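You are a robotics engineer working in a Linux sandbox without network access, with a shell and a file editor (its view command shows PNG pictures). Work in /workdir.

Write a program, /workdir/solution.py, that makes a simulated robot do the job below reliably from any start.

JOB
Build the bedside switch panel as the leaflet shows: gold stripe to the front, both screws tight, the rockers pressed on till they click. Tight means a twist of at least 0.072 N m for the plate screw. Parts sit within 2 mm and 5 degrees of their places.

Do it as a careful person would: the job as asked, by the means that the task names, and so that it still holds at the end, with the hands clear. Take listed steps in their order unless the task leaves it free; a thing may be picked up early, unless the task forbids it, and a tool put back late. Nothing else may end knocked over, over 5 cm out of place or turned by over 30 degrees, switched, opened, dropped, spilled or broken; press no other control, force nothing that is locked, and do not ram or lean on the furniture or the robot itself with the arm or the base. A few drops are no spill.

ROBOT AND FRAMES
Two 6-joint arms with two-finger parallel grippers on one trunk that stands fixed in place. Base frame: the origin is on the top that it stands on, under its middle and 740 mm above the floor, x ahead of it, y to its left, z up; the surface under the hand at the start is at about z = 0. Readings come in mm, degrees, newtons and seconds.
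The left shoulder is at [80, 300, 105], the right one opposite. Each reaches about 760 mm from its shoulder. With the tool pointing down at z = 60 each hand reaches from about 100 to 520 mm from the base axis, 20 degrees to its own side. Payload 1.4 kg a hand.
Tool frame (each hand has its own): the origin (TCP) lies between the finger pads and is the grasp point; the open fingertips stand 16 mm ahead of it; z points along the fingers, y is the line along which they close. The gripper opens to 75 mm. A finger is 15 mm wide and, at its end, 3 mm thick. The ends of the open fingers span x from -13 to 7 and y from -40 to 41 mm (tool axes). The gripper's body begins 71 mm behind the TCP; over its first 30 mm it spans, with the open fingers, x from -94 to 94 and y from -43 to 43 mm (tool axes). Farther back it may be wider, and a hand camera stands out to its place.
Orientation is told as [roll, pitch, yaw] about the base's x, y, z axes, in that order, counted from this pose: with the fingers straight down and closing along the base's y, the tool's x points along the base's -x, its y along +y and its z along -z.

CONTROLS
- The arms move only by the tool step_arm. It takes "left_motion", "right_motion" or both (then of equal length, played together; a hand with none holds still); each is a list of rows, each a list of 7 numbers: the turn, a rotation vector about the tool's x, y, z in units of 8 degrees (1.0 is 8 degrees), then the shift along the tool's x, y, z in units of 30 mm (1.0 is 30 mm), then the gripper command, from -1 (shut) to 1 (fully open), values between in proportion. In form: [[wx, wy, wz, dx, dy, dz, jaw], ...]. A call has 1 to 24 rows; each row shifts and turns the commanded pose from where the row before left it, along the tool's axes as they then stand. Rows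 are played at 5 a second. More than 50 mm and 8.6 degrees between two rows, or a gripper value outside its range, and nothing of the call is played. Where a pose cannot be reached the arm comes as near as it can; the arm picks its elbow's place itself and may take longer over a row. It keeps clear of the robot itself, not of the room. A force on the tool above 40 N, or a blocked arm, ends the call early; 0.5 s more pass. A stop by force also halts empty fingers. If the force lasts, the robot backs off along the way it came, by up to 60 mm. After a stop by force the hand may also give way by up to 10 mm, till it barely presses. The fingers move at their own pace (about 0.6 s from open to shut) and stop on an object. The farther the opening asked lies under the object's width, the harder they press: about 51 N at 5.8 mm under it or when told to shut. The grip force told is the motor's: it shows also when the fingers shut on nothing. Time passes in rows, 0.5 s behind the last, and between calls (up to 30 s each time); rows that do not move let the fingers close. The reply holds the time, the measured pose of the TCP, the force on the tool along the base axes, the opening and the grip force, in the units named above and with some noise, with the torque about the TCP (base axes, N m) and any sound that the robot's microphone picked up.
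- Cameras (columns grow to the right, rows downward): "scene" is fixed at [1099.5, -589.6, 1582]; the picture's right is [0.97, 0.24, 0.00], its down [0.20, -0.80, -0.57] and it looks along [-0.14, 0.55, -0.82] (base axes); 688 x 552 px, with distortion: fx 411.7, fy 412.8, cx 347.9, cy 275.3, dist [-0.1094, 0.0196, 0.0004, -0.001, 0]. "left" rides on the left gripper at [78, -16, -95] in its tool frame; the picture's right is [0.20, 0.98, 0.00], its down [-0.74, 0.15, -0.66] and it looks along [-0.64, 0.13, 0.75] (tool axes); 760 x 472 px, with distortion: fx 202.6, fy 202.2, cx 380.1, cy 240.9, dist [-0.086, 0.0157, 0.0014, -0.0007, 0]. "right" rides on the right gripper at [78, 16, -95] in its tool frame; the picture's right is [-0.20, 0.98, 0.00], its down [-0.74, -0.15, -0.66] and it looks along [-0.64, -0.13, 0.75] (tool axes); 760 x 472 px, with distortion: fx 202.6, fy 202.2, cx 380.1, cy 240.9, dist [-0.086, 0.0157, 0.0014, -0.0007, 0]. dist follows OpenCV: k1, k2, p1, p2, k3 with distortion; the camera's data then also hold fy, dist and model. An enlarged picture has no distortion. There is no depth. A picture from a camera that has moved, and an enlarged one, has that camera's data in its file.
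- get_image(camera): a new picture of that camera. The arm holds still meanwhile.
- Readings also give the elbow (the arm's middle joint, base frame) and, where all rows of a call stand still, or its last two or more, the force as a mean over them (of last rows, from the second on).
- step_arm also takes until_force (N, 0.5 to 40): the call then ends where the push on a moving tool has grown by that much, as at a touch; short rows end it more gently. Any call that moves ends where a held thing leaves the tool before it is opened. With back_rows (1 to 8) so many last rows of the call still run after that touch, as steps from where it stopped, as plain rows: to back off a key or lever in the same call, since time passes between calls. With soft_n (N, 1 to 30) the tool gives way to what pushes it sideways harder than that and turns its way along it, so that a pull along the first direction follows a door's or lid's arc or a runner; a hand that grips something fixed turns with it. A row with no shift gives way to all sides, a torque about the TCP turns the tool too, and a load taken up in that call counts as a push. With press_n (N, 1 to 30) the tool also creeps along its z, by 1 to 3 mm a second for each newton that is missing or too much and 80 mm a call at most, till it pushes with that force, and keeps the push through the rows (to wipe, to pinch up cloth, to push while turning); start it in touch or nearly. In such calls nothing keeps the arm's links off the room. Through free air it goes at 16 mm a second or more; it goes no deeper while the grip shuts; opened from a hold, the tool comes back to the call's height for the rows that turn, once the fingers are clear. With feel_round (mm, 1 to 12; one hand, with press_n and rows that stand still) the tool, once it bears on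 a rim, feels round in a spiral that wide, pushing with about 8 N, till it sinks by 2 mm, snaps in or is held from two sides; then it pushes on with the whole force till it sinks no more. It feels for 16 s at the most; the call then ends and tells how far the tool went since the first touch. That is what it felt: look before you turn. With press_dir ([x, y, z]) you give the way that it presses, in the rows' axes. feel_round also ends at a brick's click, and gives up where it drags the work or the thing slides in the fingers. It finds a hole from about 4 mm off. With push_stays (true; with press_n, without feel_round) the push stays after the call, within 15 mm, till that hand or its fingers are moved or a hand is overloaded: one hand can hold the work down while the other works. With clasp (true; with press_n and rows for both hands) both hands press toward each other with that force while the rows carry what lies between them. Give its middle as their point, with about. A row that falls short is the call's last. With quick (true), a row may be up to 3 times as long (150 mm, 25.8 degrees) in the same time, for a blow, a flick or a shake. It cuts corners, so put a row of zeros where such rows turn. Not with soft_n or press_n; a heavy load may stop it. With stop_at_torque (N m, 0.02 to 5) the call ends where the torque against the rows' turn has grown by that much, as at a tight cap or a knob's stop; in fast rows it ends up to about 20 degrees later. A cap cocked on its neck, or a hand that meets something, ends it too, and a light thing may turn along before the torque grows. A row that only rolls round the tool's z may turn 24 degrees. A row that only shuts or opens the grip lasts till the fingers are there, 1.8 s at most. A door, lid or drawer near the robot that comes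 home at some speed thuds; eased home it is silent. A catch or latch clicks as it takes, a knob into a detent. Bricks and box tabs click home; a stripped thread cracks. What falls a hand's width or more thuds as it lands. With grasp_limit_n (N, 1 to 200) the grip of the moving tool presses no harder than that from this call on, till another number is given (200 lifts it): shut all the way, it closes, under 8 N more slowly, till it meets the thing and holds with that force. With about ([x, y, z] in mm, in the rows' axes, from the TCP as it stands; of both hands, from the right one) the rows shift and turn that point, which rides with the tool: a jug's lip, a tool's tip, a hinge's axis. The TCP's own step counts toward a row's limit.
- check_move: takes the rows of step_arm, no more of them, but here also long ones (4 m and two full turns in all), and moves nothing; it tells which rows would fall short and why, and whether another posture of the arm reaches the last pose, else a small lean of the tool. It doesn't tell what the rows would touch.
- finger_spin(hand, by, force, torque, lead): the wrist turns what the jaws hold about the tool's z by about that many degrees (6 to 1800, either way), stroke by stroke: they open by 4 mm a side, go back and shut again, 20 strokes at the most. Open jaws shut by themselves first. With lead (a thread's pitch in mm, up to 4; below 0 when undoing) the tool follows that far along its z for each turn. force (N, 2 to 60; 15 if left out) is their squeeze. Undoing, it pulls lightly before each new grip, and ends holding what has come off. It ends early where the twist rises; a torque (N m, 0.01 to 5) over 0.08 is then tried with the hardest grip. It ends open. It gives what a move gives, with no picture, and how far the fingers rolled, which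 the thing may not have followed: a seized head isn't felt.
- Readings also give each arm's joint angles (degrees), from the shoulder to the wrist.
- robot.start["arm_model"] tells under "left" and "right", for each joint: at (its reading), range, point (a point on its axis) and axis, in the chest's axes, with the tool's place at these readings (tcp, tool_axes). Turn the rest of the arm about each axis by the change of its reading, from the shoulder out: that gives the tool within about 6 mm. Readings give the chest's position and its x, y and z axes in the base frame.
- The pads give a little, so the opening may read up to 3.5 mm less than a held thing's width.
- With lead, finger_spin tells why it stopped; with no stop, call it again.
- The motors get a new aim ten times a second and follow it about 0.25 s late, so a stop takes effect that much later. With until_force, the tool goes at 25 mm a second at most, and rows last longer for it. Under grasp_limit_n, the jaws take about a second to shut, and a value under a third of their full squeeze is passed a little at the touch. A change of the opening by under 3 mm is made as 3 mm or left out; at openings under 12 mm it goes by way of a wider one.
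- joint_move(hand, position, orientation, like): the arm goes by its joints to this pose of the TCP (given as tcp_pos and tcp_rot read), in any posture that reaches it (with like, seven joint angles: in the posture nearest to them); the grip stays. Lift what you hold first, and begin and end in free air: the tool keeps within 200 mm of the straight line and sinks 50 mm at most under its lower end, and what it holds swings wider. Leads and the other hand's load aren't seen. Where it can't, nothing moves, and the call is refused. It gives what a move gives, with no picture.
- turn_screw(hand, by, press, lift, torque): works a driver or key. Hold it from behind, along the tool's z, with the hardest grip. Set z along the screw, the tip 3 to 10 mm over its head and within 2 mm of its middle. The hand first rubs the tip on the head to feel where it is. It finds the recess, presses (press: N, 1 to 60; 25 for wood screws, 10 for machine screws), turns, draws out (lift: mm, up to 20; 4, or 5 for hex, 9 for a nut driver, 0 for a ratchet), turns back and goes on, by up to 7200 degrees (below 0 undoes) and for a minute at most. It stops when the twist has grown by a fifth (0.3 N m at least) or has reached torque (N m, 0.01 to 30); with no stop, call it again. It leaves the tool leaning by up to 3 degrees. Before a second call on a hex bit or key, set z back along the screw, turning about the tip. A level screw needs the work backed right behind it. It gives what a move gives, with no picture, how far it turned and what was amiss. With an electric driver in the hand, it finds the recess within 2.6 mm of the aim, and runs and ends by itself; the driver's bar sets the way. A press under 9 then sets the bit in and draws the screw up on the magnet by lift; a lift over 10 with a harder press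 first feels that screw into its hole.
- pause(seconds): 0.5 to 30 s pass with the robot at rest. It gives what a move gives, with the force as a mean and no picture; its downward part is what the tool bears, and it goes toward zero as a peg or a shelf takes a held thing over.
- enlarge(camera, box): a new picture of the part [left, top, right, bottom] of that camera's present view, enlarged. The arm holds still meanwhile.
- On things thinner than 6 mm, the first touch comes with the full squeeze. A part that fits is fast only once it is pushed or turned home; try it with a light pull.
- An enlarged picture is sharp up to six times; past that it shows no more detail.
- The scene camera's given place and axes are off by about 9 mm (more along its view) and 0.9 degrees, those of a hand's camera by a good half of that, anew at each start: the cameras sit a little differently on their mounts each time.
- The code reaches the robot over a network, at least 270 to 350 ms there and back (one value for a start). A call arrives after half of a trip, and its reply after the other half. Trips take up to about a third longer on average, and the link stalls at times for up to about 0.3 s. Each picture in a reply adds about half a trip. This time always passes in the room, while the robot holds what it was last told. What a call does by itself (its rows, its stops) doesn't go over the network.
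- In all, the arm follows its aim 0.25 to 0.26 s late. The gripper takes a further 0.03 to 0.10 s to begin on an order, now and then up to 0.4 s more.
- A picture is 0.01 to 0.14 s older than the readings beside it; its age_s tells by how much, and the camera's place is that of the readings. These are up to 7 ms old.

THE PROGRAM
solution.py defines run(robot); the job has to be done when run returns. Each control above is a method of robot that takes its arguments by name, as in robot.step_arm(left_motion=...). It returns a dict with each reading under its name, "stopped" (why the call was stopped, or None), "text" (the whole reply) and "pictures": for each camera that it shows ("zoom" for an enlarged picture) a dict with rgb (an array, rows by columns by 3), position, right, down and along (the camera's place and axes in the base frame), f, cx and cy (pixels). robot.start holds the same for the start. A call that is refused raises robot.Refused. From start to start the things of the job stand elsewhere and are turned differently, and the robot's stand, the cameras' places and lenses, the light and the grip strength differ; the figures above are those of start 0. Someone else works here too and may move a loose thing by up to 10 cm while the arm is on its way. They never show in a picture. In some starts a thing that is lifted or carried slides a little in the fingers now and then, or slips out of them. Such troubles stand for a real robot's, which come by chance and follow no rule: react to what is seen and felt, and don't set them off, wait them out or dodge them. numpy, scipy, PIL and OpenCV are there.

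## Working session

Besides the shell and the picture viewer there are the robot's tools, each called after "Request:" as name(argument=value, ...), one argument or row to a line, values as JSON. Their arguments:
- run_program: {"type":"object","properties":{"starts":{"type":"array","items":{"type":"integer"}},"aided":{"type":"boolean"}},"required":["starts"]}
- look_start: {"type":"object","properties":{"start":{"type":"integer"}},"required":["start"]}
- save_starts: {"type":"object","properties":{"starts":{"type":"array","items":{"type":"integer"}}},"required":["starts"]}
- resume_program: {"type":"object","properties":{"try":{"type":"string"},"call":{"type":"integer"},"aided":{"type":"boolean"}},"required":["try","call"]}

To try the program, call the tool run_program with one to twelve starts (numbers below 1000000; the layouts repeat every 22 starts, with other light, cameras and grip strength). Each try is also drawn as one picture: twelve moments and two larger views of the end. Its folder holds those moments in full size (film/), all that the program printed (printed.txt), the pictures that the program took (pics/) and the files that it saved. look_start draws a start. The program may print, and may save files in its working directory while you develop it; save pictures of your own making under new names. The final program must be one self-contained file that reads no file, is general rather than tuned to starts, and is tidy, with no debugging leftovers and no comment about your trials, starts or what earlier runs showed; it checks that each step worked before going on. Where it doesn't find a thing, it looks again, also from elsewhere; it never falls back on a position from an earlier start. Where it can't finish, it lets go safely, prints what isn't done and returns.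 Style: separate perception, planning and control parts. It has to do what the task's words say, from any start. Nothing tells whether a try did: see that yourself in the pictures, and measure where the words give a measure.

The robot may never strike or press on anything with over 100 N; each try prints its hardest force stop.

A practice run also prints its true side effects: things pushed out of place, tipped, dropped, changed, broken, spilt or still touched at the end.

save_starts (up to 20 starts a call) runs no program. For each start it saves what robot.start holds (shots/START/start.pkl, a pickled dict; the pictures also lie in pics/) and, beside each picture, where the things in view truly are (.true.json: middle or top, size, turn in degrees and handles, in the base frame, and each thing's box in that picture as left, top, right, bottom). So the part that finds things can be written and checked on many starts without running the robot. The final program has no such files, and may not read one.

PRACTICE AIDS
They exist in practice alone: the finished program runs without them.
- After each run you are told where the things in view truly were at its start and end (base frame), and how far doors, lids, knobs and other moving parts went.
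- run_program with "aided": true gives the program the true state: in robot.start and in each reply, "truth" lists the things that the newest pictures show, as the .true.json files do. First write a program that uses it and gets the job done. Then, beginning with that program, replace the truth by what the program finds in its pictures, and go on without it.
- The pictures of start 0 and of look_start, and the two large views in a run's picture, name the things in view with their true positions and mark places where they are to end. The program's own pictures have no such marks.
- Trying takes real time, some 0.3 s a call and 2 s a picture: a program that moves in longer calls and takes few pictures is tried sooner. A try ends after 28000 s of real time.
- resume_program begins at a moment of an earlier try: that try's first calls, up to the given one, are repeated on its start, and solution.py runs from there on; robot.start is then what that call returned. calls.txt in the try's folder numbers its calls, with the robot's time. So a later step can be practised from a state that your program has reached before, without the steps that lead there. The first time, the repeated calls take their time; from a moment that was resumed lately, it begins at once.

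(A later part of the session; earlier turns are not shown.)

```bash
cd /workdir && cat src/build.py src/screw.py
```

```text
# ======================================================================================
# Control: building the panel
# ======================================================================================


class Builder(Bench):
    """Takes the parts up and fits them."""

    def sight(self, arm, thing, shift=5.0, turn=5.0):
        """Where a loose thing lies as the arm's camera sees it from here, or None."""
        kind = thing.kind
        large = kind in (GRID, COVER)
        shot = arm.look(None if large else apply(thing.pose, kind.corners + np.sign(kind.corners - 1e-3) * (shift + 2, shift + 2, 2)))
        fit = spot(arm.calibration, shot, kind.shape, thing.pose, shift, turn)
        self.robot.note('sight', kind=kind.name, guess=thing.pose, fit=fit.pose, support=fit.support, amount=fit.amount, camera=shot.camera, tool=arm.tool, width=arm.width)
        if fit.support < 0.4 or fit.amount < 25:
            return None
        seen = inv(shot.camera) @ fit.pose
        arm.survey.add(thing.key, thing.pose[2, 3], shot, fit)
        arm.survey.adjust()
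        T = arm.aim(shot).camera @ seen
        thing.pose = flat_pose(*T[:2, 3], thing.pose[2, 3], yaw_of(T))
        return flat_pose(*T[:3, 3], yaw_of(T))

    def in_hand(self, arm, thing, held, shot, shift):
        """The held thing's pose in the tool's frame, or None where it does not show."""
        tool = shot.camera @ inv(arm.calibration.lens)
        fit = spot_held(shot, thing.kind.shape, tool, held, shift)
        self.robot.note('held', kind=thing.kind.name, guess=tool @ held, fit=fit.pose, support=fit.support, amount=fit.amount, camera=shot.camera, tool=tool, width=arm.width)
        return inv(tool) @ fit.pose if fit.support > 0.35 and fit.amount > 20 else None

    def pick(self, arm, thing, grip):
        """Take a thing up and return its pose in the tool's frame."""
        handling = Handling(self.scene, arm, thing)
        self.use(arm).opening = handling.opening(grip, thing.pose)
        arm.travel(self.above(arm, thing.pose @ grip.pose, 30), self.scene.obstacles())
        T = self.sight(arm, thing)
        if T is None:
            raise Trouble(f"the {thing.kind.name} is not where it was")
        arm.land(T @ grip.pose, self.above(arm, T @ grip.pose, 12), TIP, (2.0, 1.0))
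        arm.fingers(0, grasp_limit_n=200)
        held = grip.squared(inv(arm.tool) @ T)
        if abs(arm.width - grip.width + 1.5) > 3.5:
            raise Trouble(f"the {thing.kind.name} was not gripped {arm.width} {grip.width}")
        thing.key = object()
        arm.load = np.c_[apply(held, thing.kind.skin), np.full(len(thing.kind.skin), 2.0)]
        arm.glide(self.above(arm, arm.tool, 35), 12)
        large = thing.kind in (GRID, COVER)
        shot = arm.look(None if large else apply(arm.tool @ held, thing.kind.corners * 1.2 - (0, 0, 2)))
        held = self.in_hand(arm, thing, held, shot, 3.0)
        if held is None:
            raise Trouble(f"the {thing.kind.name} is not in the hand")
        return held

    def above(self, arm, T, height):
        """The pose over T, by this height or as near to it as the arm reaches."""
        while height > 10 and arm.kinematics.margin(arm.kinematics.forward(arm.calibration.joints(shifted(T, height * Z)))) < 1.5:
            height -= 2
        return shifted(T, height * Z)

    def release(self, arm, opening, rise=30):
        arm.fingers(opening)
        arm.load = NO_LOAD
        arm.glide(self.above(arm, arm.tool, rise), 12)

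    def set_down(self, arm, thing, held, grip, T):
        obstacles = self.scene.obstacles(thing)
        arm.travel(self.above(arm, T @ inv(held), 25), obstacles)
        arm.glide(shifted(T @ inv(held), -1.5 * Z), 8)
        now = arm.tool @ held
        thing.pose = flat_pose(*now[:2, 3], T[2, 3], yaw_of(now))
        self.release(arm, min(grip.width + 12, 75))

    def fetch(self, arm, thing, seat):
        cost, placing, first, staging = Handling(self.scene, arm, thing).choose(seat, self.scene.box)
        if placing is None:
            raise Trouble(f"the {thing.kind.name} can't be brought to its place")
        self.robot.note('choice', kind=thing.kind.name, cost=cost, grip=(placing.grip.turn, placing.grip.lean, placing.grip.centre, placing.short), first=first and (first.turn, first.lean), staging=staging)
        if first is not None:
            self.set_down(arm, thing, self.pick(arm, thing, first), first, staging)
        return placing, self.pick(arm, thing, placing.grip)

    def aim_at(self, arm, thing, held, seat, box, shift):
        """From over the seat: the box's pose as the camera sees it, and the thing's pose in the hand."""
        kind = thing.kind
        if kind in (GRID, COVER):
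            shot = arm.look(None)
        else:
            near = np.vstack([apply(box @ seat, kind.corners * (1, 1, 0) + np.sign(kind.corners) * (14, 10, 0) + kind.entry * Z),
                              apply(arm.tool @ held, kind.corners)])
            shot = arm.look(near)
        held = self.in_hand(arm, thing, held, shot, 1.0)
        if held is None:
            raise Trouble(f"the {kind.name} is not in the hand")
        shape = Shape().add(self.scene.assembly_shape(), inv(seat))
        fit = spot(arm.calibration, shot, shape, box @ seat, shift, 1.0, [(kind.shape, arm.tool @ held)])
        self.robot.note('seat', kind=kind.name, guess=box @ seat, fit=fit.pose, support=fit.support, amount=fit.amount, camera=shot.camera, tool=arm.tool, width=arm.width, held=held, seat=seat, cov=fit.covariance,
                        inside=[(t.kind.name, t.seat) for t in self.scene.things if t.seat is not None])
        if fit.support < 0.35:
            raise Trouble("the box is not where it was")
        return fit.pose @ inv(seat), held

    def insert(self, arm, thing, placing, held):
        """Lower a held thing into its seat; returns the box's pose as the arm sees it, and the thing's in the hand."""
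        kind, seat, box = thing.kind, placing.seat, self.scene.box

        def over(height, side=np.zeros(3)):
            return shifted(box @ seat @ kind.dipped(side @ seat[:3, :3]) @ inv(held), height * Z)

        def offset():
            return apply(inv(box), (arm.tool @ held)[:3, 3]) - seat[:3, 3]

        first = np.array([-1.0, 1.0, 0]) * (kind.plug is not None)
        arm.travel(self.above(arm, over(kind.entry, first), 18), self.scene.obstacles(thing))
        box, held = self.aim_at(arm, thing, held, seat, box, 6)
        for attempt in range(8):
            side = first * (1, (-1) ** (attempt // 2), 0)
            arm.land(over(kind.entry + 4, side), self.above(arm, over(kind.entry + 4, side), 10), held[:3, 3], (1.5, 2.0))
            box, held = self.aim_at(arm, thing, held, seat, box, 1.5)
            short, point = Handling(self.scene, arm, thing).short(seat @ inv(held), arm.width), held[:3, 3]
            log = [offset()]
            arm.glide(over(kind.entry - 2, side), 4)
            log.append(offset())
            if side.any():
                way = box[:3, :3] @ (side * (2.5, 3.2, 0))
                arm.bear([-2 * Z, -3 * Z, -Z], point)
                arm.bear([0.6 * way - 2 * Z, way - 2 * Z, way - 2 * Z, way - 4 * Z, 0.6 * way - 4 * Z, 0.2 * way - 3 * Z], point)
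            log.append(offset())
            arm.glide(over(short - 1), 3, (-2 * Z, point))
            log.append(offset())
            if offset()[2] > short + 1.5:
                arm.bear([-4 * Z, -6 * Z, -6 * Z, -3 * Z], point)
            arm.bear([-Z, 0 * Z], point)
            log.append(offset())
            entered = offset()[2] < max(short + 2.5, kind.entry - min(4.5, 0.6 * kind.entry))
            self.robot.note('insert', kind=kind.name, log=np.array(log), short=short)
            if entered:
                return box, held
        raise Trouble(f"the {kind.name} does not go in")


# ======================================================================================
# Control: screws and rockers
# ======================================================================================


class Finisher(Builder):
    """Runs the screws in with the fingers and presses the rockers on."""

    THREAD, PITCH = SHANK - (COVER_TOP - LEDGE), 0.8
    SQUEEZE, TWIST = 20.0, 0.10
    PRESSES = (3, 7, 11, 15, 18, 21, 24, 27, 30, 33)

    def sight_screw(self, arm, screw):
        """Where a screw stands in its block, as the arm's camera sees it from here."""
        block = self.scene.loose(BLOCK)[0]
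        at = inv(block.pose) @ screw.pose
        shot = arm.look(apply(block.pose, [(at[0, 3] + x, y, z) for x in both(28) for y in both(19) for z in (0, 28)]))
        fit = spot(arm.calibration, shot, Shape().add(BLOCK.shape).add(SCREW.shape, at), block.pose, 5, 5)
        self.robot.note('sight', kind=BLOCK.name, guess=block.pose, fit=fit.pose, support=fit.support, amount=fit.amount, camera=shot.camera, tool=arm.tool, width=arm.width) #dev
        own = refine(SCREW.shape, pose((fit.pose @ at)[:3, 3]), shot.pictures, [0.5, 0.5] + [0.05] * 4, [(BLOCK.shape, fit.pose)], reach=1)
        self.robot.note('sight', kind=SCREW.name, guess=pose((fit.pose @ at)[:3, 3]), fit=own.pose, support=own.support, amount=own.amount, camera=shot.camera, tool=arm.tool, width=arm.width) #dev
        if min(fit.support, own.support) < 0.35:
            raise Trouble("the screw is not where it was")
        return own.pose[:3, 3]

    def screw_in_hand(self, arm, held, shot):
        tool = shot.camera @ inv(arm.calibration.lens)
        fit = locate(SCREW.shape, tool @ held, shot.pictures, lattice(x=(2, 0.5), y=(2, 0.5)), 0.5, [2, 2, 0.03, 0.05, 0.05, 0.05])
        self.robot.note('held', kind=SCREW.name, guess=tool @ held, fit=fit.pose, support=fit.support, amount=fit.amount, camera=shot.camera, tool=tool, width=arm.width) #dev
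        if fit.support < 0.3 or arm.width < HEAD:
            raise Trouble("the screw is not in the hand")
        return inv(tool) @ fit.pose

    def take_screw(self, arm, screw, grip):
        """Draw a screw out of its block and return its pose in the tool's frame."""
        obstacles, deeper = self.scene.obstacles(screw), shifted(grip.pose, -2.5 * Z)

        def room(yaw):
            poses = [shifted(flat_pose(*screw.pose[:3, 3], yaw) @ deeper, h * Z) for h in (6, 30)]
            return min(min(arm.kinematics.margin(T) - 4, arm.room(arm.calibration.joints(T), obstacles, 22), 9) for T in poses)

        yaw = max(range(-180, 180, 10), key=lambda yaw: room(yaw) - abs(yaw) / 100)
        self.robot.note('screwpick', yaw=yaw, room=room(yaw)) #dev
        self.use(arm).opening = 22
        arm.travel(shifted(flat_pose(*screw.pose[:3, 3], yaw) @ deeper, 28 * Z), self.scene.obstacles())
        T = flat_pose(*self.sight_screw(arm, screw), yaw)
        arm.land(T @ deeper, shifted(T @ deeper, 12 * Z), TIP, (1.2, 1.0))
        arm.fingers(0, grasp_limit_n=200)
        held = inv(arm.tool) @ T
        held[1, 3] = 0
        if abs(arm.width - 2 * HEAD + 0.8) > 2.2:
            raise Trouble("the screw was not gripped")
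        arm.load = np.c_[apply(held, SCREW.skin), np.full(len(SCREW.skin), 2.0)]
        arm.glide(shifted(arm.tool, 30 * Z), 8)
        return self.screw_in_hand(arm, held, arm.look(apply(arm.tool @ held, SCREW.corners * (3, 3, 1.2))))

    def see_hole(self, arm, seat, hole, shift, held=None):
        """A picture of the cover round a screw's seat, and that seat's pose in it; `hole` is the pose expected."""
        inward = -np.sign(seat[0, 3])
        near = apply(hole, [(inward * x, y, SHANK) for x in (-18, 32) for y in both(44)])
        others = [] if held is None else [(SCREW.shape, arm.tool @ held)]
        shot = arm.look(np.vstack([near] + [apply(T, SCREW.corners) for _, T in others]))
        shape = Shape().add(self.scene.assembly_shape({COVER: 1.0}), inv(seat))
        fit = spot(arm.calibration, shot, shape, hole, shift, 1.0, others)
        self.robot.note('seat', kind=SCREW.name, guess=hole, fit=fit.pose, support=fit.support, amount=fit.amount, camera=shot.camera, tool=arm.tool, width=arm.width, held=held, seat=seat, inside=[(COVER.name, COVER.seats[0])]) #dev
        if fit.support < 0.35:
            raise Trouble("the cover is not where it was")
        return shot, fit.pose

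    def start_screw(self, arm, screw, seat, spin, held):
        """Lower a held screw through the cover onto its thread; returns the seat's pose as the arm sees it."""
        hole, correction = self.scene.box @ seat, np.zeros(3)

        def over(height):
            return flat_pose(*(hole[:3, 3] + correction + height * Z), spin.first) @ inv(held)

        def offset():
            return (arm.tool @ held)[:3, 3] - hole[:3, 3] - correction

        arm.travel(self.above(arm, over(SHANK), 16), self.scene.obstacles(screw))
        hole = self.see_hole(arm, seat, hole, 5, held)[1]
        for attempt in range(10):
            arm.land(over(SHANK + 3), over(SHANK + 11), held[:3, 3], (0.9, 1.2))
            shot, hole = self.see_hole(arm, seat, hole, 1.5, held)
            held = self.screw_in_hand(arm, held, shot)
            log = [offset()] #dev
            arm.glide(over(SHANK - 3.5), 3)
            log.append(offset()) #dev
            if offset()[2] < SHANK - 1.8:
                arm.glide(over(self.THREAD - 3), 3)
                log.append(offset()) #dev
            self.robot.note('insert', kind=SCREW.name, log=np.array(log), short=0) #dev
            if offset()[2] < self.THREAD + 2.5:
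                return shifted(hole, correction)
            ray = hole[:3, 3] - shot.camera[:3, 3]
            if offset()[2] > SHANK - 1.8:
                correction = correction + 0.7 * ray / ray[2] * (offset()[2] - SHANK + 0.7)
        raise Trouble("the screw does not find its hole")

    def screw_height(self, arm, seat, hole):
        """How far a screw's head stands above the cover, and its seat's pose as the arm sees it."""
        shot, hole = self.see_hole(arm, seat, hole, 1.5)
        upright = pose(hole[:3, 3] + 2.5 * Z)
        fit = locate(SCREW.shape, upright, shot.pictures, lattice(x=(0.5, 0.5), y=(0.5, 0.5), z=(4.5, 0.5)), 0.5,
                     [0.4, 0.4, 5, 0.05, 0.05, 0.05], [(COVER.shape, hole @ inv(seat) @ COVER.seats[0])])
        self.robot.note('check', kind=SCREW.name, guess=pose(hole[:3, 3]), fit=fit.pose, support=fit.support, amount=fit.amount, camera=shot.camera, tool=arm.tool, width=arm.width) #dev
        return fit.pose[2, 3] - hole[2, 3], hole

    def stroke(self, arm, spin, point, angles, push=0.0, **options):
        path = [arm.calibration.joints(spin.tool(point, turned)) for turned in np.linspace(*angles, 15)[1:]]
        return arm.drive(path, 38, [arm.bias(-push * Z, TIP, q) for q in path] if push else None, **options)

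    def tighten(self, arm, seat, hole, spin):
        height, stops, squeeze, twist = self.THREAD, 0, self.SQUEEZE, self.TWIST
        point = hole[:3, 3] + (height - 2.5) * Z
        for count in range(int(12 * 360 / spin.sweep)):
            done = self.stroke(arm, spin, point, (0, spin.sweep), 2.5, stop_at_torque=twist)
            turned = wrap(spin.first - yaw_of(arm.tool @ inv(spin.grip.pose)) - 90) + 90
            r = self.robot._last #dev
            self.robot.note('stroke', turned=turned, tip=(arm.tool @ inv(spin.grip.pose))[:3, 3] - hole[:3, 3], lag=arm.lag[5], torque=r['left_torque'][2] * 100, grip=r['left_grasp_force'], width=arm.width, squeeze=squeeze, twist=twist * 100) #dev
            height = max(height - self.PITCH * turned / 360, 0)
            arm.fingers(spin.OPEN)
            point = hole[:3, 3] + max(height - 2.5, 0.3) * Z
            if not done:
                stops += 1
                arm.glide(shifted(arm.tool, 12 * Z))
                arm.resume()
                self.stroke(arm, spin, point + 12 * Z, (turned, 0))
                arm.glide(spin.tool(point), 6)
            else:
                self.stroke(arm, spin, point + 0.7 * Z, (spin.sweep, 0))
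            if count % 3 == 0 or not done:
                seen, hole = self.screw_height(arm, seat, hole)
                height = np.clip(seen, 0, self.THREAD)
                point = hole[:3, 3] + max(height - 2.5, 0.3) * Z
                if not done and seen < 1.0:
                    if seat[0, 3] > 0 and stops >= 3: return
                    if stops >= 2 and seat[0, 3] < 0:
                        squeeze, twist = min(squeeze * 1.3, 200), twist * 1.3
                        if twist > 0.6: return
            miss = arm.miss(spin.tool(point), TIP)[:3]
            if np.hypot(*miss[:2]) > 2 or abs(miss[2]) > 1.2:
                arm.land(spin.tool(point), spin.tool(point + 7 * Z), TIP, (1.5, 1.0))
            self.robot.note('regrip', miss=miss) #dev
            arm.fingers(0, grasp_limit_n=squeeze)
        raise Trouble("the screw does not come tight")

    def fit_screw(self, arm, screw, seat):
        spin = Spinning(arm, self.scene.box @ seat, self.scene.obstacles(screw))
        if spin.grip is None:
            raise Trouble("the screw's hole is out of reach")
        self.robot.note('spin', lean=spin.grip.lean, first=spin.first, sweep=spin.sweep) #dev
        hole = self.start_screw(arm, screw, seat, spin, self.take_screw(arm, screw, spin.grip))
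        screw.seat, arm.load = seat, NO_LOAD
        try:
            self.tighten(arm, seat, hole, spin)
        finally:
            self.release(arm, spin.OPEN)

    def press(self, arm, point):
        """Press down harder and harder with a point of the tool till something snaps."""
        for force in self.PRESSES:
            done = arm.bear([(1.5 - force) * Z] + [-force * Z] * 3, point)
            if "snap" in arm.text or "click" in arm.text or not done:
                break
        snapped = "snap" in arm.text or "click" in arm.text
        self.robot.note('press', force=force, snapped=snapped, read=arm.force) #dev
        if done:
            arm.bear([-force * share * Z for share in (0.6, 0.3, 0.1, 0)], point)
        return snapped

    def clip(self, arm, thing, placing, held):
        """Set a held rocker on its switch and press it on; returns the box's pose as the arm sees it."""
        seat, box = placing.seat, self.scene.box

        def over(height):
            return shifted(box @ seat @ inv(held), height * Z)

        def offset():
            return apply(inv(box), (arm.tool @ held)[:3, 3]) - seat[:3, 3]

        arm.travel(self.above(arm, over(thing.kind.entry), 18), self.scene.obstacles(thing))
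        box, held = self.aim_at(arm, thing, held, seat, box, 6)
        for attempt in range(4):
            arm.land(over(9), self.above(arm, over(9), 9), held[:3, 3], (1.0, 1.5))
            box, held = self.aim_at(arm, thing, held, seat, box, 1.5)
            log = [offset()] #dev
            arm.glide(over(-1), 3)
            log.append(offset()) #dev
            if np.hypot(*offset()[:2]) < 1.0 + 0.3 * attempt and self.press(arm, held[:3, 3]):
                log.append(offset()) #dev
                self.robot.note('insert', kind=ROCKER.name, log=np.array(log), short=0) #dev
                return box
            self.robot.note('insert', kind=ROCKER.name, log=np.array(log), short=-1) #dev
            arm.glide(over(12))
            arm.resume()
        raise Trouble("the rocker does not click on")
```

```bash
cd /workdir && cat src/plan.py src/plan2.py src/plan3.py
```

```text
# ======================================================================================
# Planning: clearance, grasps and paths
# ======================================================================================


class Obstacles:
    """Blocks that the arm keeps clear of, and the table."""

    def __init__(self):
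        self.backs, self.halves = np.zeros((0, 4, 4)), np.zeros((0, 3))

    def add(self, T, xs, ys, zs):
        span = np.array([xs, ys, zs], float)
        self.backs = np.concatenate([self.backs, [inv(T @ pose(span.mean(1)))]])
        self.halves = np.vstack([self.halves, np.ptp(span, axis=1) / 2])
        return self

    def joined(self, other, T):
        """These blocks and the other ones, which are given in a frame at pose T."""
        union = Obstacles()
        union.backs, union.halves = np.concatenate([self.backs, other.backs @ inv(T)]), np.vstack([self.halves, other.halves])
        return union

    def distance(self, points):
        gap = points[:, 2].copy()
        if len(self.halves):
            local = points @ self.backs[:, :3, :3].transpose(0, 2, 1) + self.backs[:, None, :3, 3]
            out = np.abs(local) - self.halves[:, None]
            gaps = np.sqrt((np.maximum(out, 0) ** 2).sum(2)) + np.minimum(out.max(2), 0)
            gap = np.minimum(gap, gaps.min(0))
        return gap


class Body:
    """An arm as a set of spheres, each with the room it should keep round it."""

    def __init__(self, kinematics):
        self.kinematics = kinematics
        finger = []
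        for (x0, y0, z0), (x1, y1, z1) in zip(FINGER, FINGER[1:]):
            for t in np.linspace(0, 1, int((z0 - z1) / 7) + 1, endpoint=False):
                x, y, z = x0 + t * (x1 - x0), y0 + t * (y1 - y0), z0 + t * (z1 - z0)
                finger += [(6, 0, z), (x, 0, z), *spread((6, y, z), (x, 3, z), 14)]
        self.finger = np.array(finger)
        rail = [(x, y, -84, 15) for x in np.linspace(-80, -8, 5) for y in np.linspace(-36, 36, 5)]
        motor = [(-44, 0, z, 36) for z in (-115, -140, -166)]
        camera = [(78, -16 * kinematics.sign, -97, 20), (50, -10 * kinematics.sign, -112, 14), (20, 0, -120, 14)]
        self.hand = np.array(rail + motor + camera, float)

    def gripper(self, width):
        """Points of the hand in the tool's frame, and the room that each needs."""
        fingers = np.vstack([(self.finger + (0, width / 2, 0)) * (1, k, 1) for k in (-1, 1)])
        return np.vstack([self.hand[:, :3], fingers]), np.r_[self.hand[:, 3] + 4, np.minimum(0.05 * (15.7 - fingers[:, 2]), 3)]

    def spheres(self, q, width, load):
        pivots, _, tool = self.kinematics.frames(q)
        up = unit(np.cross(pivots[3] - pivots[2], np.cross(Z, pivots[3] - pivots[2])))
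        links = np.vstack([np.linspace(pivots[1], pivots[2], 18), np.linspace(pivots[2] + 50 * up, pivots[3], 10),
                           np.linspace(pivots[3], pivots[4], 3)])
        points, radii = self.gripper(width)
        return np.vstack([links, apply(tool, np.vstack([points, load[:, :3]]))]), np.r_[np.full(len(links), 38.5), radii, load[:, 3]]

    def clearance(self, q, width, obstacles, load=np.zeros((0, 4)), seat=np.eye(4)):
        points, radii = self.spheres(q, width, load)
        return (obstacles.distance(apply(seat, points)) - radii).min()


def row_cost(kinematics, path):
    """Running length of a joint path, in millimetres of the tool, with a degree counted as five."""
    poses = [kinematics.forward(q) for q in path]
    steps = [twist(inv(a) @ b) for a, b in zip(poses, poses[1:])]
    costs = [max(np.linalg.norm(v[:3]), 5 * np.linalg.norm(v[3:]), 2 * np.abs(b - a).max())
             for v, a, b in zip(steps, path, path[1:])]
    return np.r_[0, np.cumsum(costs)]


def between(a, b, step=2.0):
    """Joint angles along the straight way from a to b."""
    return np.linspace(a, b, int(np.abs((b - a) * (1, 1, 1, 0.6, 0.5, 0.3)).max() / step) + 2)


def find_way(start, goal, room):
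    """Joint angles from start to goal, by way of other postures where needed; room(q) is the clearance at q."""
    spare = [min(room(start), 4.0) - 0.5, min(room(goal), 4.0) - 0.5]

    def free(a, b):
        way = between(a, b)
        for q in way[np.argsort(np.arange(len(way)) % 4, kind="stable")]:
            away = [np.abs(q - end).max() for end in (start, goal)]
            if room(q) < min(4.0, *(s + 0.3 * d for s, d in zip(spare, away))):
                return False
        return True

    if free(start, goal):
        return between(start, goal)
    dice, raised = np.random.default_rng(0), np.array([0, -1.0, 0, 0, 0, 0])
    detours = [[(start + goal) / 2 + raised * a + (0, 0, b, 0, 0, 0)] for a in (6, 12, 20, 30) for b in (0, a / 2, a)]
    detours += [[start + raised * a + (0, 0, b, 0, 0, 0), goal + raised * a + (0, 0, b, 0, 0, 0)]
                for a in (5, 10, 18, 30, 45) for b in (0, a / 2, a)]
    for i in range(300):
        stops = [start + t * (goal - start) for t in sorted(dice.random(2))]
        detours.append([q + raised * 12 + dice.normal(size=6) * (6 + i / 15) for q in stops])
    for stops in detours:
        stops = [start] + [np.clip(q, Kinematics.LOW + (5, 5, 30, 5, 5, 5), Kinematics.HIGH - 5) for q in stops] + [goal]
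        if all(room(q) > 4 for q in stops[1:-1]) and all(free(a, b) for a, b in zip(stops, stops[1:])):
            return np.vstack([between(a, b) for a, b in zip(stops, stops[1:])])
    return None


def pointing(kinematics, p, lean, swing, roll):
    """Rotation of a tool near p that leans away from its arm, swings toward the middle and rolls."""
    away = p - kinematics.base
    heading = np.degrees(np.arctan2(away[1], away[0]))
    return rot("z", heading) @ rot("y", -lean) @ rot("x", -kinematics.sign * swing) @ rot("z", roll) @ DOWN


def viewpoints(calibration, frame, q, points, distances):
    """Tool poses from which the hand's camera sees the points, the best first; q is the present posture."""
    kinematics, lens, middle = calibration.kinematics, calibration.lens, points.mean(0)
    aim = rot("x", -33)
    found = []
    for distance, height, round_, roll in itertools.product(distances, (42, 56, 70, 84), range(0, 360, 30), range(0, 360, 30)):
        R = rot("z", round_) @ rot("y", 90 + height)
        camera = pose(middle - distance * R[:, 2], R @ rot("z", roll) @ aim)
        T = camera @ inv(lens)
        if T[2, 3] > 80 and T[2, 2] < -0.5 and kinematics.margin(T) > 6:
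            frame.pose = camera
            seen = frame.open_view(points).mean()
            travel = np.abs((kinematics.inverse(T)[0] - q) * (1, 1, 1, 0.7, 0.7, 0.6)).max()
            found.append((seen + height / 250 - distance / 800 - travel / 400, T))
    return [T for _, T in sorted(found, key=lambda item: -item[0])]


class Pushes:
    """Fingertip pushes square to the box's walls, and what each does to the box, in the box's frame."""

    SPIN, DRAG = 120.0, 9.0
    LENGTHS = (6, 10, 15, 21, 28, 37, 48, 60, 75, 92, 112, 135)

    def __init__(self):
        x, y = BOX_SIZE[:2] / 2
        along = (-116, -85, -58, -35, -16, 0, 16, 35, 58, 85, 116)
        spots = [(s, k * y, 0, -k) for k in (-1, 1) for s in along]
        spots += [(k * x, s, -k, 0) for k in (-1, 1) for s in (-36, -18, 0, 18, 36)]
        rows = np.array([(*spot, length) for spot in spots for length in self.LENGTHS], float)
        self.point, self.normal, self.length = rows[:, 0:2], rows[:, 2:4], rows[:, 4]
        self.lever = self.point[:, 0] * self.normal[:, 1] - self.point[:, 1] * self.normal[:, 0]
        self.result, self.halfway = self.motion(1.0), self.motion(0.5)

    def motion(self, fraction):
        """The box's x, y and yaw after this fraction of each push."""
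        slide = fraction * self.length / (1 + (self.lever / self.SPIN) ** 2)
        turn = slide * self.lever / self.SPIN ** 2
        chord = self.normal * (slide * np.sinc(turn / (2 * np.pi)))[:, None]
        return np.c_[carried(np.c_[0 * chord, np.degrees(turn / 2)], chord), np.degrees(turn)]


def carried(states, local):
    """Points (or x, y, yaw) given in the frames of box states, in the base frame; the two broadcast."""
    c, s = np.cos(np.radians(states[..., 2])), np.sin(np.radians(states[..., 2]))
    columns = [states[..., 0] + c * local[..., 0] - s * local[..., 1], states[..., 1] + s * local[..., 0] + c * local[..., 1]]
    return np.stack(columns + [states[..., 2] + local[..., 2]] if local.shape[-1] == 3 else columns, -1)


def state_of(T):
    return np.r_[T[:2, 3], yaw_of(T)]


def placed(state):
    return flat_pose(state[0], state[1], 0, state[2])


def friction(state, later):
    """Force and moment (N mm) about its middle that slide the box on toward a later state, for each newton of drag."""
    motion = np.r_[later[:2] - state[:2], Pushes.SPIN * np.radians(wrap(later[2] - state[2]))]
    fx, fy, moment = unit(motion)
    return np.array([fx, fy, 0, 0, 0, moment * Pushes.SPIN])


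class Station:
    """A place for the box: along a fence of the yard, at about this yaw, with gaps (and their play) to two fences."""

    def __init__(self, yard, yaw, wanted):
        self.yard, self.fences = yard, list(wanted)
        self.gap, self.play = np.array(list(wanted.values()), float).T
        normals = yard.fences()[self.fences, :2]
        self.state = np.array([0, 0, yaw + wrap(np.degrees(np.arctan2(normals[0, 1], normals[0, 0])) + 90 - yaw, 180)])
        self.state[:2] = np.linalg.solve(normals, self.gap - yard.gaps(self.state)[self.fences])

    def miss(self, states):
        """How far box states lie from here; under one is near enough."""
        off = np.abs(self.yard.gaps(states)[..., self.fences] - self.gap) / self.play
        return np.maximum(off.max(-1), np.abs(wrap(states[..., 2] - self.state[2])) / 5)


class Yard:
    """The free table between the leaflet and the trays, where the box is pushed about."""

    ORIGIN, CELL, CELLS = np.array([290.0, -260.0]), 15.0, (28, 35)
    TILTS = sorted(itertools.product((0, 12, 24, 36, 46), (0, 15, 30)), key=lambda tilt: np.hypot(*tilt))
    TIP_HEIGHT = 32.0

    def __init__(self, scene, arms):
        self.scene, self.arms, self.pushes = scene, arms, Pushes()
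        leaflet = Scene()
        leaflet.leaflet = scene.leaflet
        around = leaflet.surroundings()
        self.tilts = np.full((2, *self.CELLS, 2), np.nan)
        for (k, arm), cell in itertools.product(enumerate(arms), np.ndindex(self.CELLS)):
            p = np.r_[self.ORIGIN + np.array(cell) * self.CELL, self.TIP_HEIGHT + 15]
            if p[1] * arm.kinematics.sign > -90:
                for (lean, swing), roll in itertools.product(self.TILTS, (0, 80 * arm.kinematics.sign)):
                    T = pose(p, pointing(arm.kinematics, p, lean, swing, roll))
                    if arm.reaches(T, around, 0, rise=25, spare=3):
                        self.tilts[(k, *cell)] = T[:2, 2]
                        break

    def fences(self):
        """Lines (inward normal and offset) along the left tray, the right tray, the leaflet and the table's far edge."""
        left, right = self.scene.trays["left"], self.scene.trays["right"]
        sides = [(-left[:3, 0], apply(left, (-TRAY_HALF[0], 0, 0))), (right[:3, 0], apply(right, (TRAY_HALF[0], 0, 0))),
                 (-self.scene.leaflet[:3, 1], self.scene.leaflet[:3, 3]), (-X, 690 * X)]
        return np.array([np.r_[n[:2], n @ p] for n, p in sides])

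    def gaps(self, states):
        """Room between the box and each fence."""
        fences, yaw = self.fences(), np.radians(states[..., 2:])
        along = np.abs(np.cos(yaw) * fences[:, 0] + np.sin(yaw) * fences[:, 1])
        across = np.abs(np.cos(yaw) * fences[:, 1] - np.sin(yaw) * fences[:, 0])
        return states[..., :2] @ fences[:, :2].T - fences[:, 2] - along * BOX_SIZE[0] / 2 - across * BOX_SIZE[1] / 2

    def route(self, state, goal):
        """Box states from one to the other, about 12 mm apart, that keep off the fences."""
        way = np.r_[goal[:2] - state[:2], wrap(goal[2] - state[2])]
        t = np.linspace(0, 1, int(np.linalg.norm(way * (1, 1, 2.2)) / 12) + 3)[:, None]
        states, normals = state + t * way, self.fences()[:, :2]
        wanted = np.minimum(16, np.minimum(self.gaps(state) + 60 * t, self.gaps(goal) + 60 * (1 - t)))
        for _ in range(30):
            states[1:-1] = (states[:-2] + 6 * states[1:-1] + states[2:]) / 8
            states[:, :2] += 0.7 * np.maximum(wanted - self.gaps(states), 0) @ normals
        return states

    def hold_for(self, route, opening):
        """The arm and the grip on a wall that take the box farthest along a route, and over how many of its states."""
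        around, before, best = self.scene.surroundings(), self.scene.obstacles(), (-np.inf, None, None, 0)
        for arm, grip in itertools.product(self.arms, BOX.grips):
            if arm.reaches(placed(route[0]) @ grip.pose, before, opening, rise=30, spare=1):
                count = 1
                while count < len(route) and arm.reaches(placed(route[count]) @ grip.pose, around, opening, 30, spare=2):
                    count += 1
                merit = count + 3 * (count == len(route)) - grip.lean / 40 - abs(grip.centre[0]) / 100
                if count > 1 and merit > best[0]:
                    best = merit, arm, grip, count
        return best[1:]

    def workable(self, states):
        """For each state and push: whether an arm can make it, and where the box ends."""
        pushes, states = self.pushes, states[:, None]
        result = carried(states, pushes.result)
        able = np.ones((2, *result.shape[:2]), bool)
        for state, back in ((states, 8), (result, 0)):
            cell = np.round((carried(state, pushes.point - back * pushes.normal) - self.ORIGIN) / self.CELL).astype(int)
            i, j = np.moveaxis(np.clip(cell, 0, np.array(self.CELLS) - 1), -1, 0)
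            able &= dot(self.tilts[:, i, j], carried(state, pushes.normal) - state[..., :2]) > -0.03
        least = np.minimum(self.gaps(states) - 0.5, 2 + 0.06 * pushes.length[:, None])
        free = (self.gaps(result) > least).all(-1) & (self.gaps(carried(states, pushes.halfway)) > least).all(-1)
        return able.any(0) & free, result

    def plan(self, state, miss, barred=()):
        """The first push of the shortest series after which miss(states) is under one."""
        states, firsts, costs, seen = state[None], np.array([-1]), np.zeros(1), np.zeros(0, int)
        for depth in range(14):
            found = []
            for part in np.array_split(np.arange(len(states)), len(states) // 200 + 1):
                able, result = self.workable(states[part])
                if not depth:
                    able[:, list(barred)] = False
                i, push = np.nonzero(able)
                cost = costs[part][i] + (self.pushes.length[push] / 150) ** 2
                found.append((result[i, push], np.where(depth, firsts[part][i], push), cost))
            states, firsts, costs = map(np.concatenate, zip(*found))
            if not len(states):
                break
            misses = miss(states)
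            if misses.min() < 0.7:
                best = np.argmin(np.where(misses < 0.7, costs + misses, np.inf))
                return firsts[best], depth + 1
            cells = np.round(np.c_[states[:, :2] / 8, states[:, 2] % 360 / 4]).astype(int) @ (1, 200, 40000)
            order = np.argsort(costs, kind="stable")
            keep = order[np.unique(cells[order], return_index=True)[1]]
            keep = keep[~np.isin(cells[keep], seen)]
            keep = keep[np.argsort(misses[keep])[:1200]]
            states, firsts, costs, seen = states[keep], firsts[keep], costs[keep], np.r_[seen, cells[keep]]
        return None, 0

    def strokes(self, push):
        """Ways for an arm to make a push, the best first: the arm, its tool's poses and the wall's normals on the way."""
        pushes, found = self.pushes, []
        states = carried(state_of(self.scene.box), np.array([pushes.motion(t)[push] for t in np.linspace(0, 1, 7)]))
        points = carried(states, pushes.point[push])
        normals = np.c_[carried(states, pushes.normal[push]) - states[:, :2], np.zeros(7)]
        for arm, (lean, swing), roll in itertools.product(self.arms, self.TILTS, range(-100, 101, 20)):
            R = pointing(arm.kinematics, np.r_[points[3], 0], lean, swing, roll)
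            finger = SHUT_FINGERS @ R.T
            rise = self.TIP_HEIGHT - finger[:, 2].min()
            finger = finger[finger[:, 2] + rise < COVER_TOP]
            ahead = finger @ normals.T
            overhang = (ahead.max(0) - ahead[finger[:, 2] < finger[:, 2].min() + 8].max(0)).max()
            way = [pose(np.r_[p - finger[a > a.max() - 0.7].mean(0)[:2], rise], R) for p, a in zip(points, ahead.T)]
            if overhang < 0.8 and min(arm.kinematics.margin(T) for T in way[::6]) > 4:
                toward = min((normals @ R[:, 2]).min(), 0.25)
                found.append((np.hypot(lean, swing) - 100 * toward + abs(roll) / 10, arm, way, normals))
        return [item[1:] for item in sorted(found, key=lambda item: item[0])]


SHUT_FINGERS = np.array([p for (x0, y0, z0), (x1, y1, z1) in zip(FINGER, FINGER[1:]) for k in (-1, 1)
                         for a, b in (((6, k * (y0 - 1.5), z0), (6, k * (y1 - 1.5), z1)), ((x0, k, z0), (x1, k, z1)))
                         for p in spread(a, b, 1.0)])


class Placing:
    """A grip that takes a thing to its seat, stopping `short` above it where the fingers have no room."""

    def __init__(self, grip, seat, short):
        self.grip, self.seat, self.short = grip, seat, short
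        self.cost = grip.cost + 2.0 * short


class Handling:
    """Chooses how an arm is to take a thing up and bring it to a seat."""

    def __init__(self, scene, arm, thing):
        self.scene, self.arm, self.thing = scene, arm, thing
        self.obstacles, self.inside = scene.obstacles(thing), scene.assembly(thing)

    def opening(self, grip, T):
        """An opening with which the fingers can go down round the thing lying at T, or None."""
        for play in (12, 7):
            width = min(max(grip.width + play, 12), 75)
            if self.arm.reaches(T @ grip.pose, self.obstacles, width, rise=22, spare=0.2, load=NO_LOAD):
                return width
        return None

    def short(self, tool, width):
        """How far above this pose in the box's frame the fingers have to stop."""
        points, radii = self.arm.body.gripper(width + 4)
        points = apply(tool, points)
        return next((h for h in np.arange(0, 20, 0.5) if (self.inside.distance(points + h * Z) - radii).min() > 0.3), 20.0)

    def placings(self, seat, box):
        kind, around, found = self.thing.kind, self.scene.surroundings(self.thing), []
        for turn, grip in itertools.product(kind.turns, kind.grips):
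            turned = seat @ pose(R=rot("z", turn))
            if self.arm.reaches(box @ turned @ grip.pose, around, grip.width + 4, rise=kind.entry + 10, load=NO_LOAD):
                found.append(Placing(grip, turned, self.short(turned @ grip.pose, grip.width)))
        return sorted((placing for placing in found if placing.short <= kind.drop), key=lambda placing: placing.cost)

    def choose(self, seat, box):
        """The cost, the placing and, where the grip has to be changed, the first grip and where to set the thing down."""
        placings, T = self.placings(seat, box), self.thing.pose
        first = sorted((grip for grip in self.thing.kind.grips if self.opening(grip, T)), key=lambda grip: grip.cost)
        best = min(((p.cost, p, None, None) for p in placings if p.grip in first), default=(np.inf, None, None, None), key=lambda c: c[0])
        if self.thing.kind in (GRID, COVER):
            return best
        sign = self.arm.kinematics.sign
        spots = [flat_pose(x, sign * y, 0, yaw) for x, y in STAGING for yaw in range(0, 360, 15)]
        spots = [S for S in spots if self.obstacles.distance(apply(S, self.thing.kind.corners * (1.3, 1.3, 0) + 8 * Z)).min() > 7.9]
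        for placing in placings:
            if placing.cost + 25 < best[0]:
                for S, grip in itertools.product([S for S in spots if self.opening(placing.grip, S)], first[:6]):
                    if self.arm.kinematics.margin(S @ placing.grip.pose) > 12 and self.arm.kinematics.margin(S @ grip.pose) > 12 and self.opening(grip, S):
                        return placing.cost + 25, placing, grip, S
        return best


class Spinning:
    """The grip with which an arm turns a screw at this seat, and the yaws between which its strokes go."""

    OPEN, LONGEST = 18.0, 170

    def __init__(self, arm, seat, obstacles):
        self.grip, self.first, self.sweep, best = None, 0, 0, 30
        yaws = np.arange(-250, 181, 10)
        for grip in SCREW.grips:
            poses = [flat_pose(*seat[:3, 3], yaw) @ grip.pose for yaw in yaws]
            able = [arm.reaches(shifted(T, Z), obstacles, self.OPEN, spare=0.5, load=NO_LOAD) and
                    arm.reaches(shifted(T, 5 * Z), obstacles, self.OPEN, spare=2.5, load=NO_LOAD) for T in poses]
            for i in np.flatnonzero(able):
                sweep = min(10 * (able[i::-1] + [False]).index(False) - 10, self.LONGEST)
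                merit = min(sweep, 130) + sweep / 10 - 2.5 * grip.lean + arm.kinematics.margin(poses[i]) / 50
                if merit > best - 50 * (self.grip is None) and sweep >= 40 and arm.reaches(poses[i], obstacles, 0, rise=34, spare=-1, load=NO_LOAD):
                    self.grip, self.first, self.sweep, best = grip, yaws[i], sweep, merit

    def tool(self, screw, turned=0.0):
        """The tool's pose on a screw whose tip is at this point, so many degrees into a stroke."""
        return flat_pose(*screw, self.first - turned) @ self.grip.pose


STAGING = ((285, 330), (285, 390), (230, 350), (290, 280))
NO_LOAD = np.zeros((0, 4))
```

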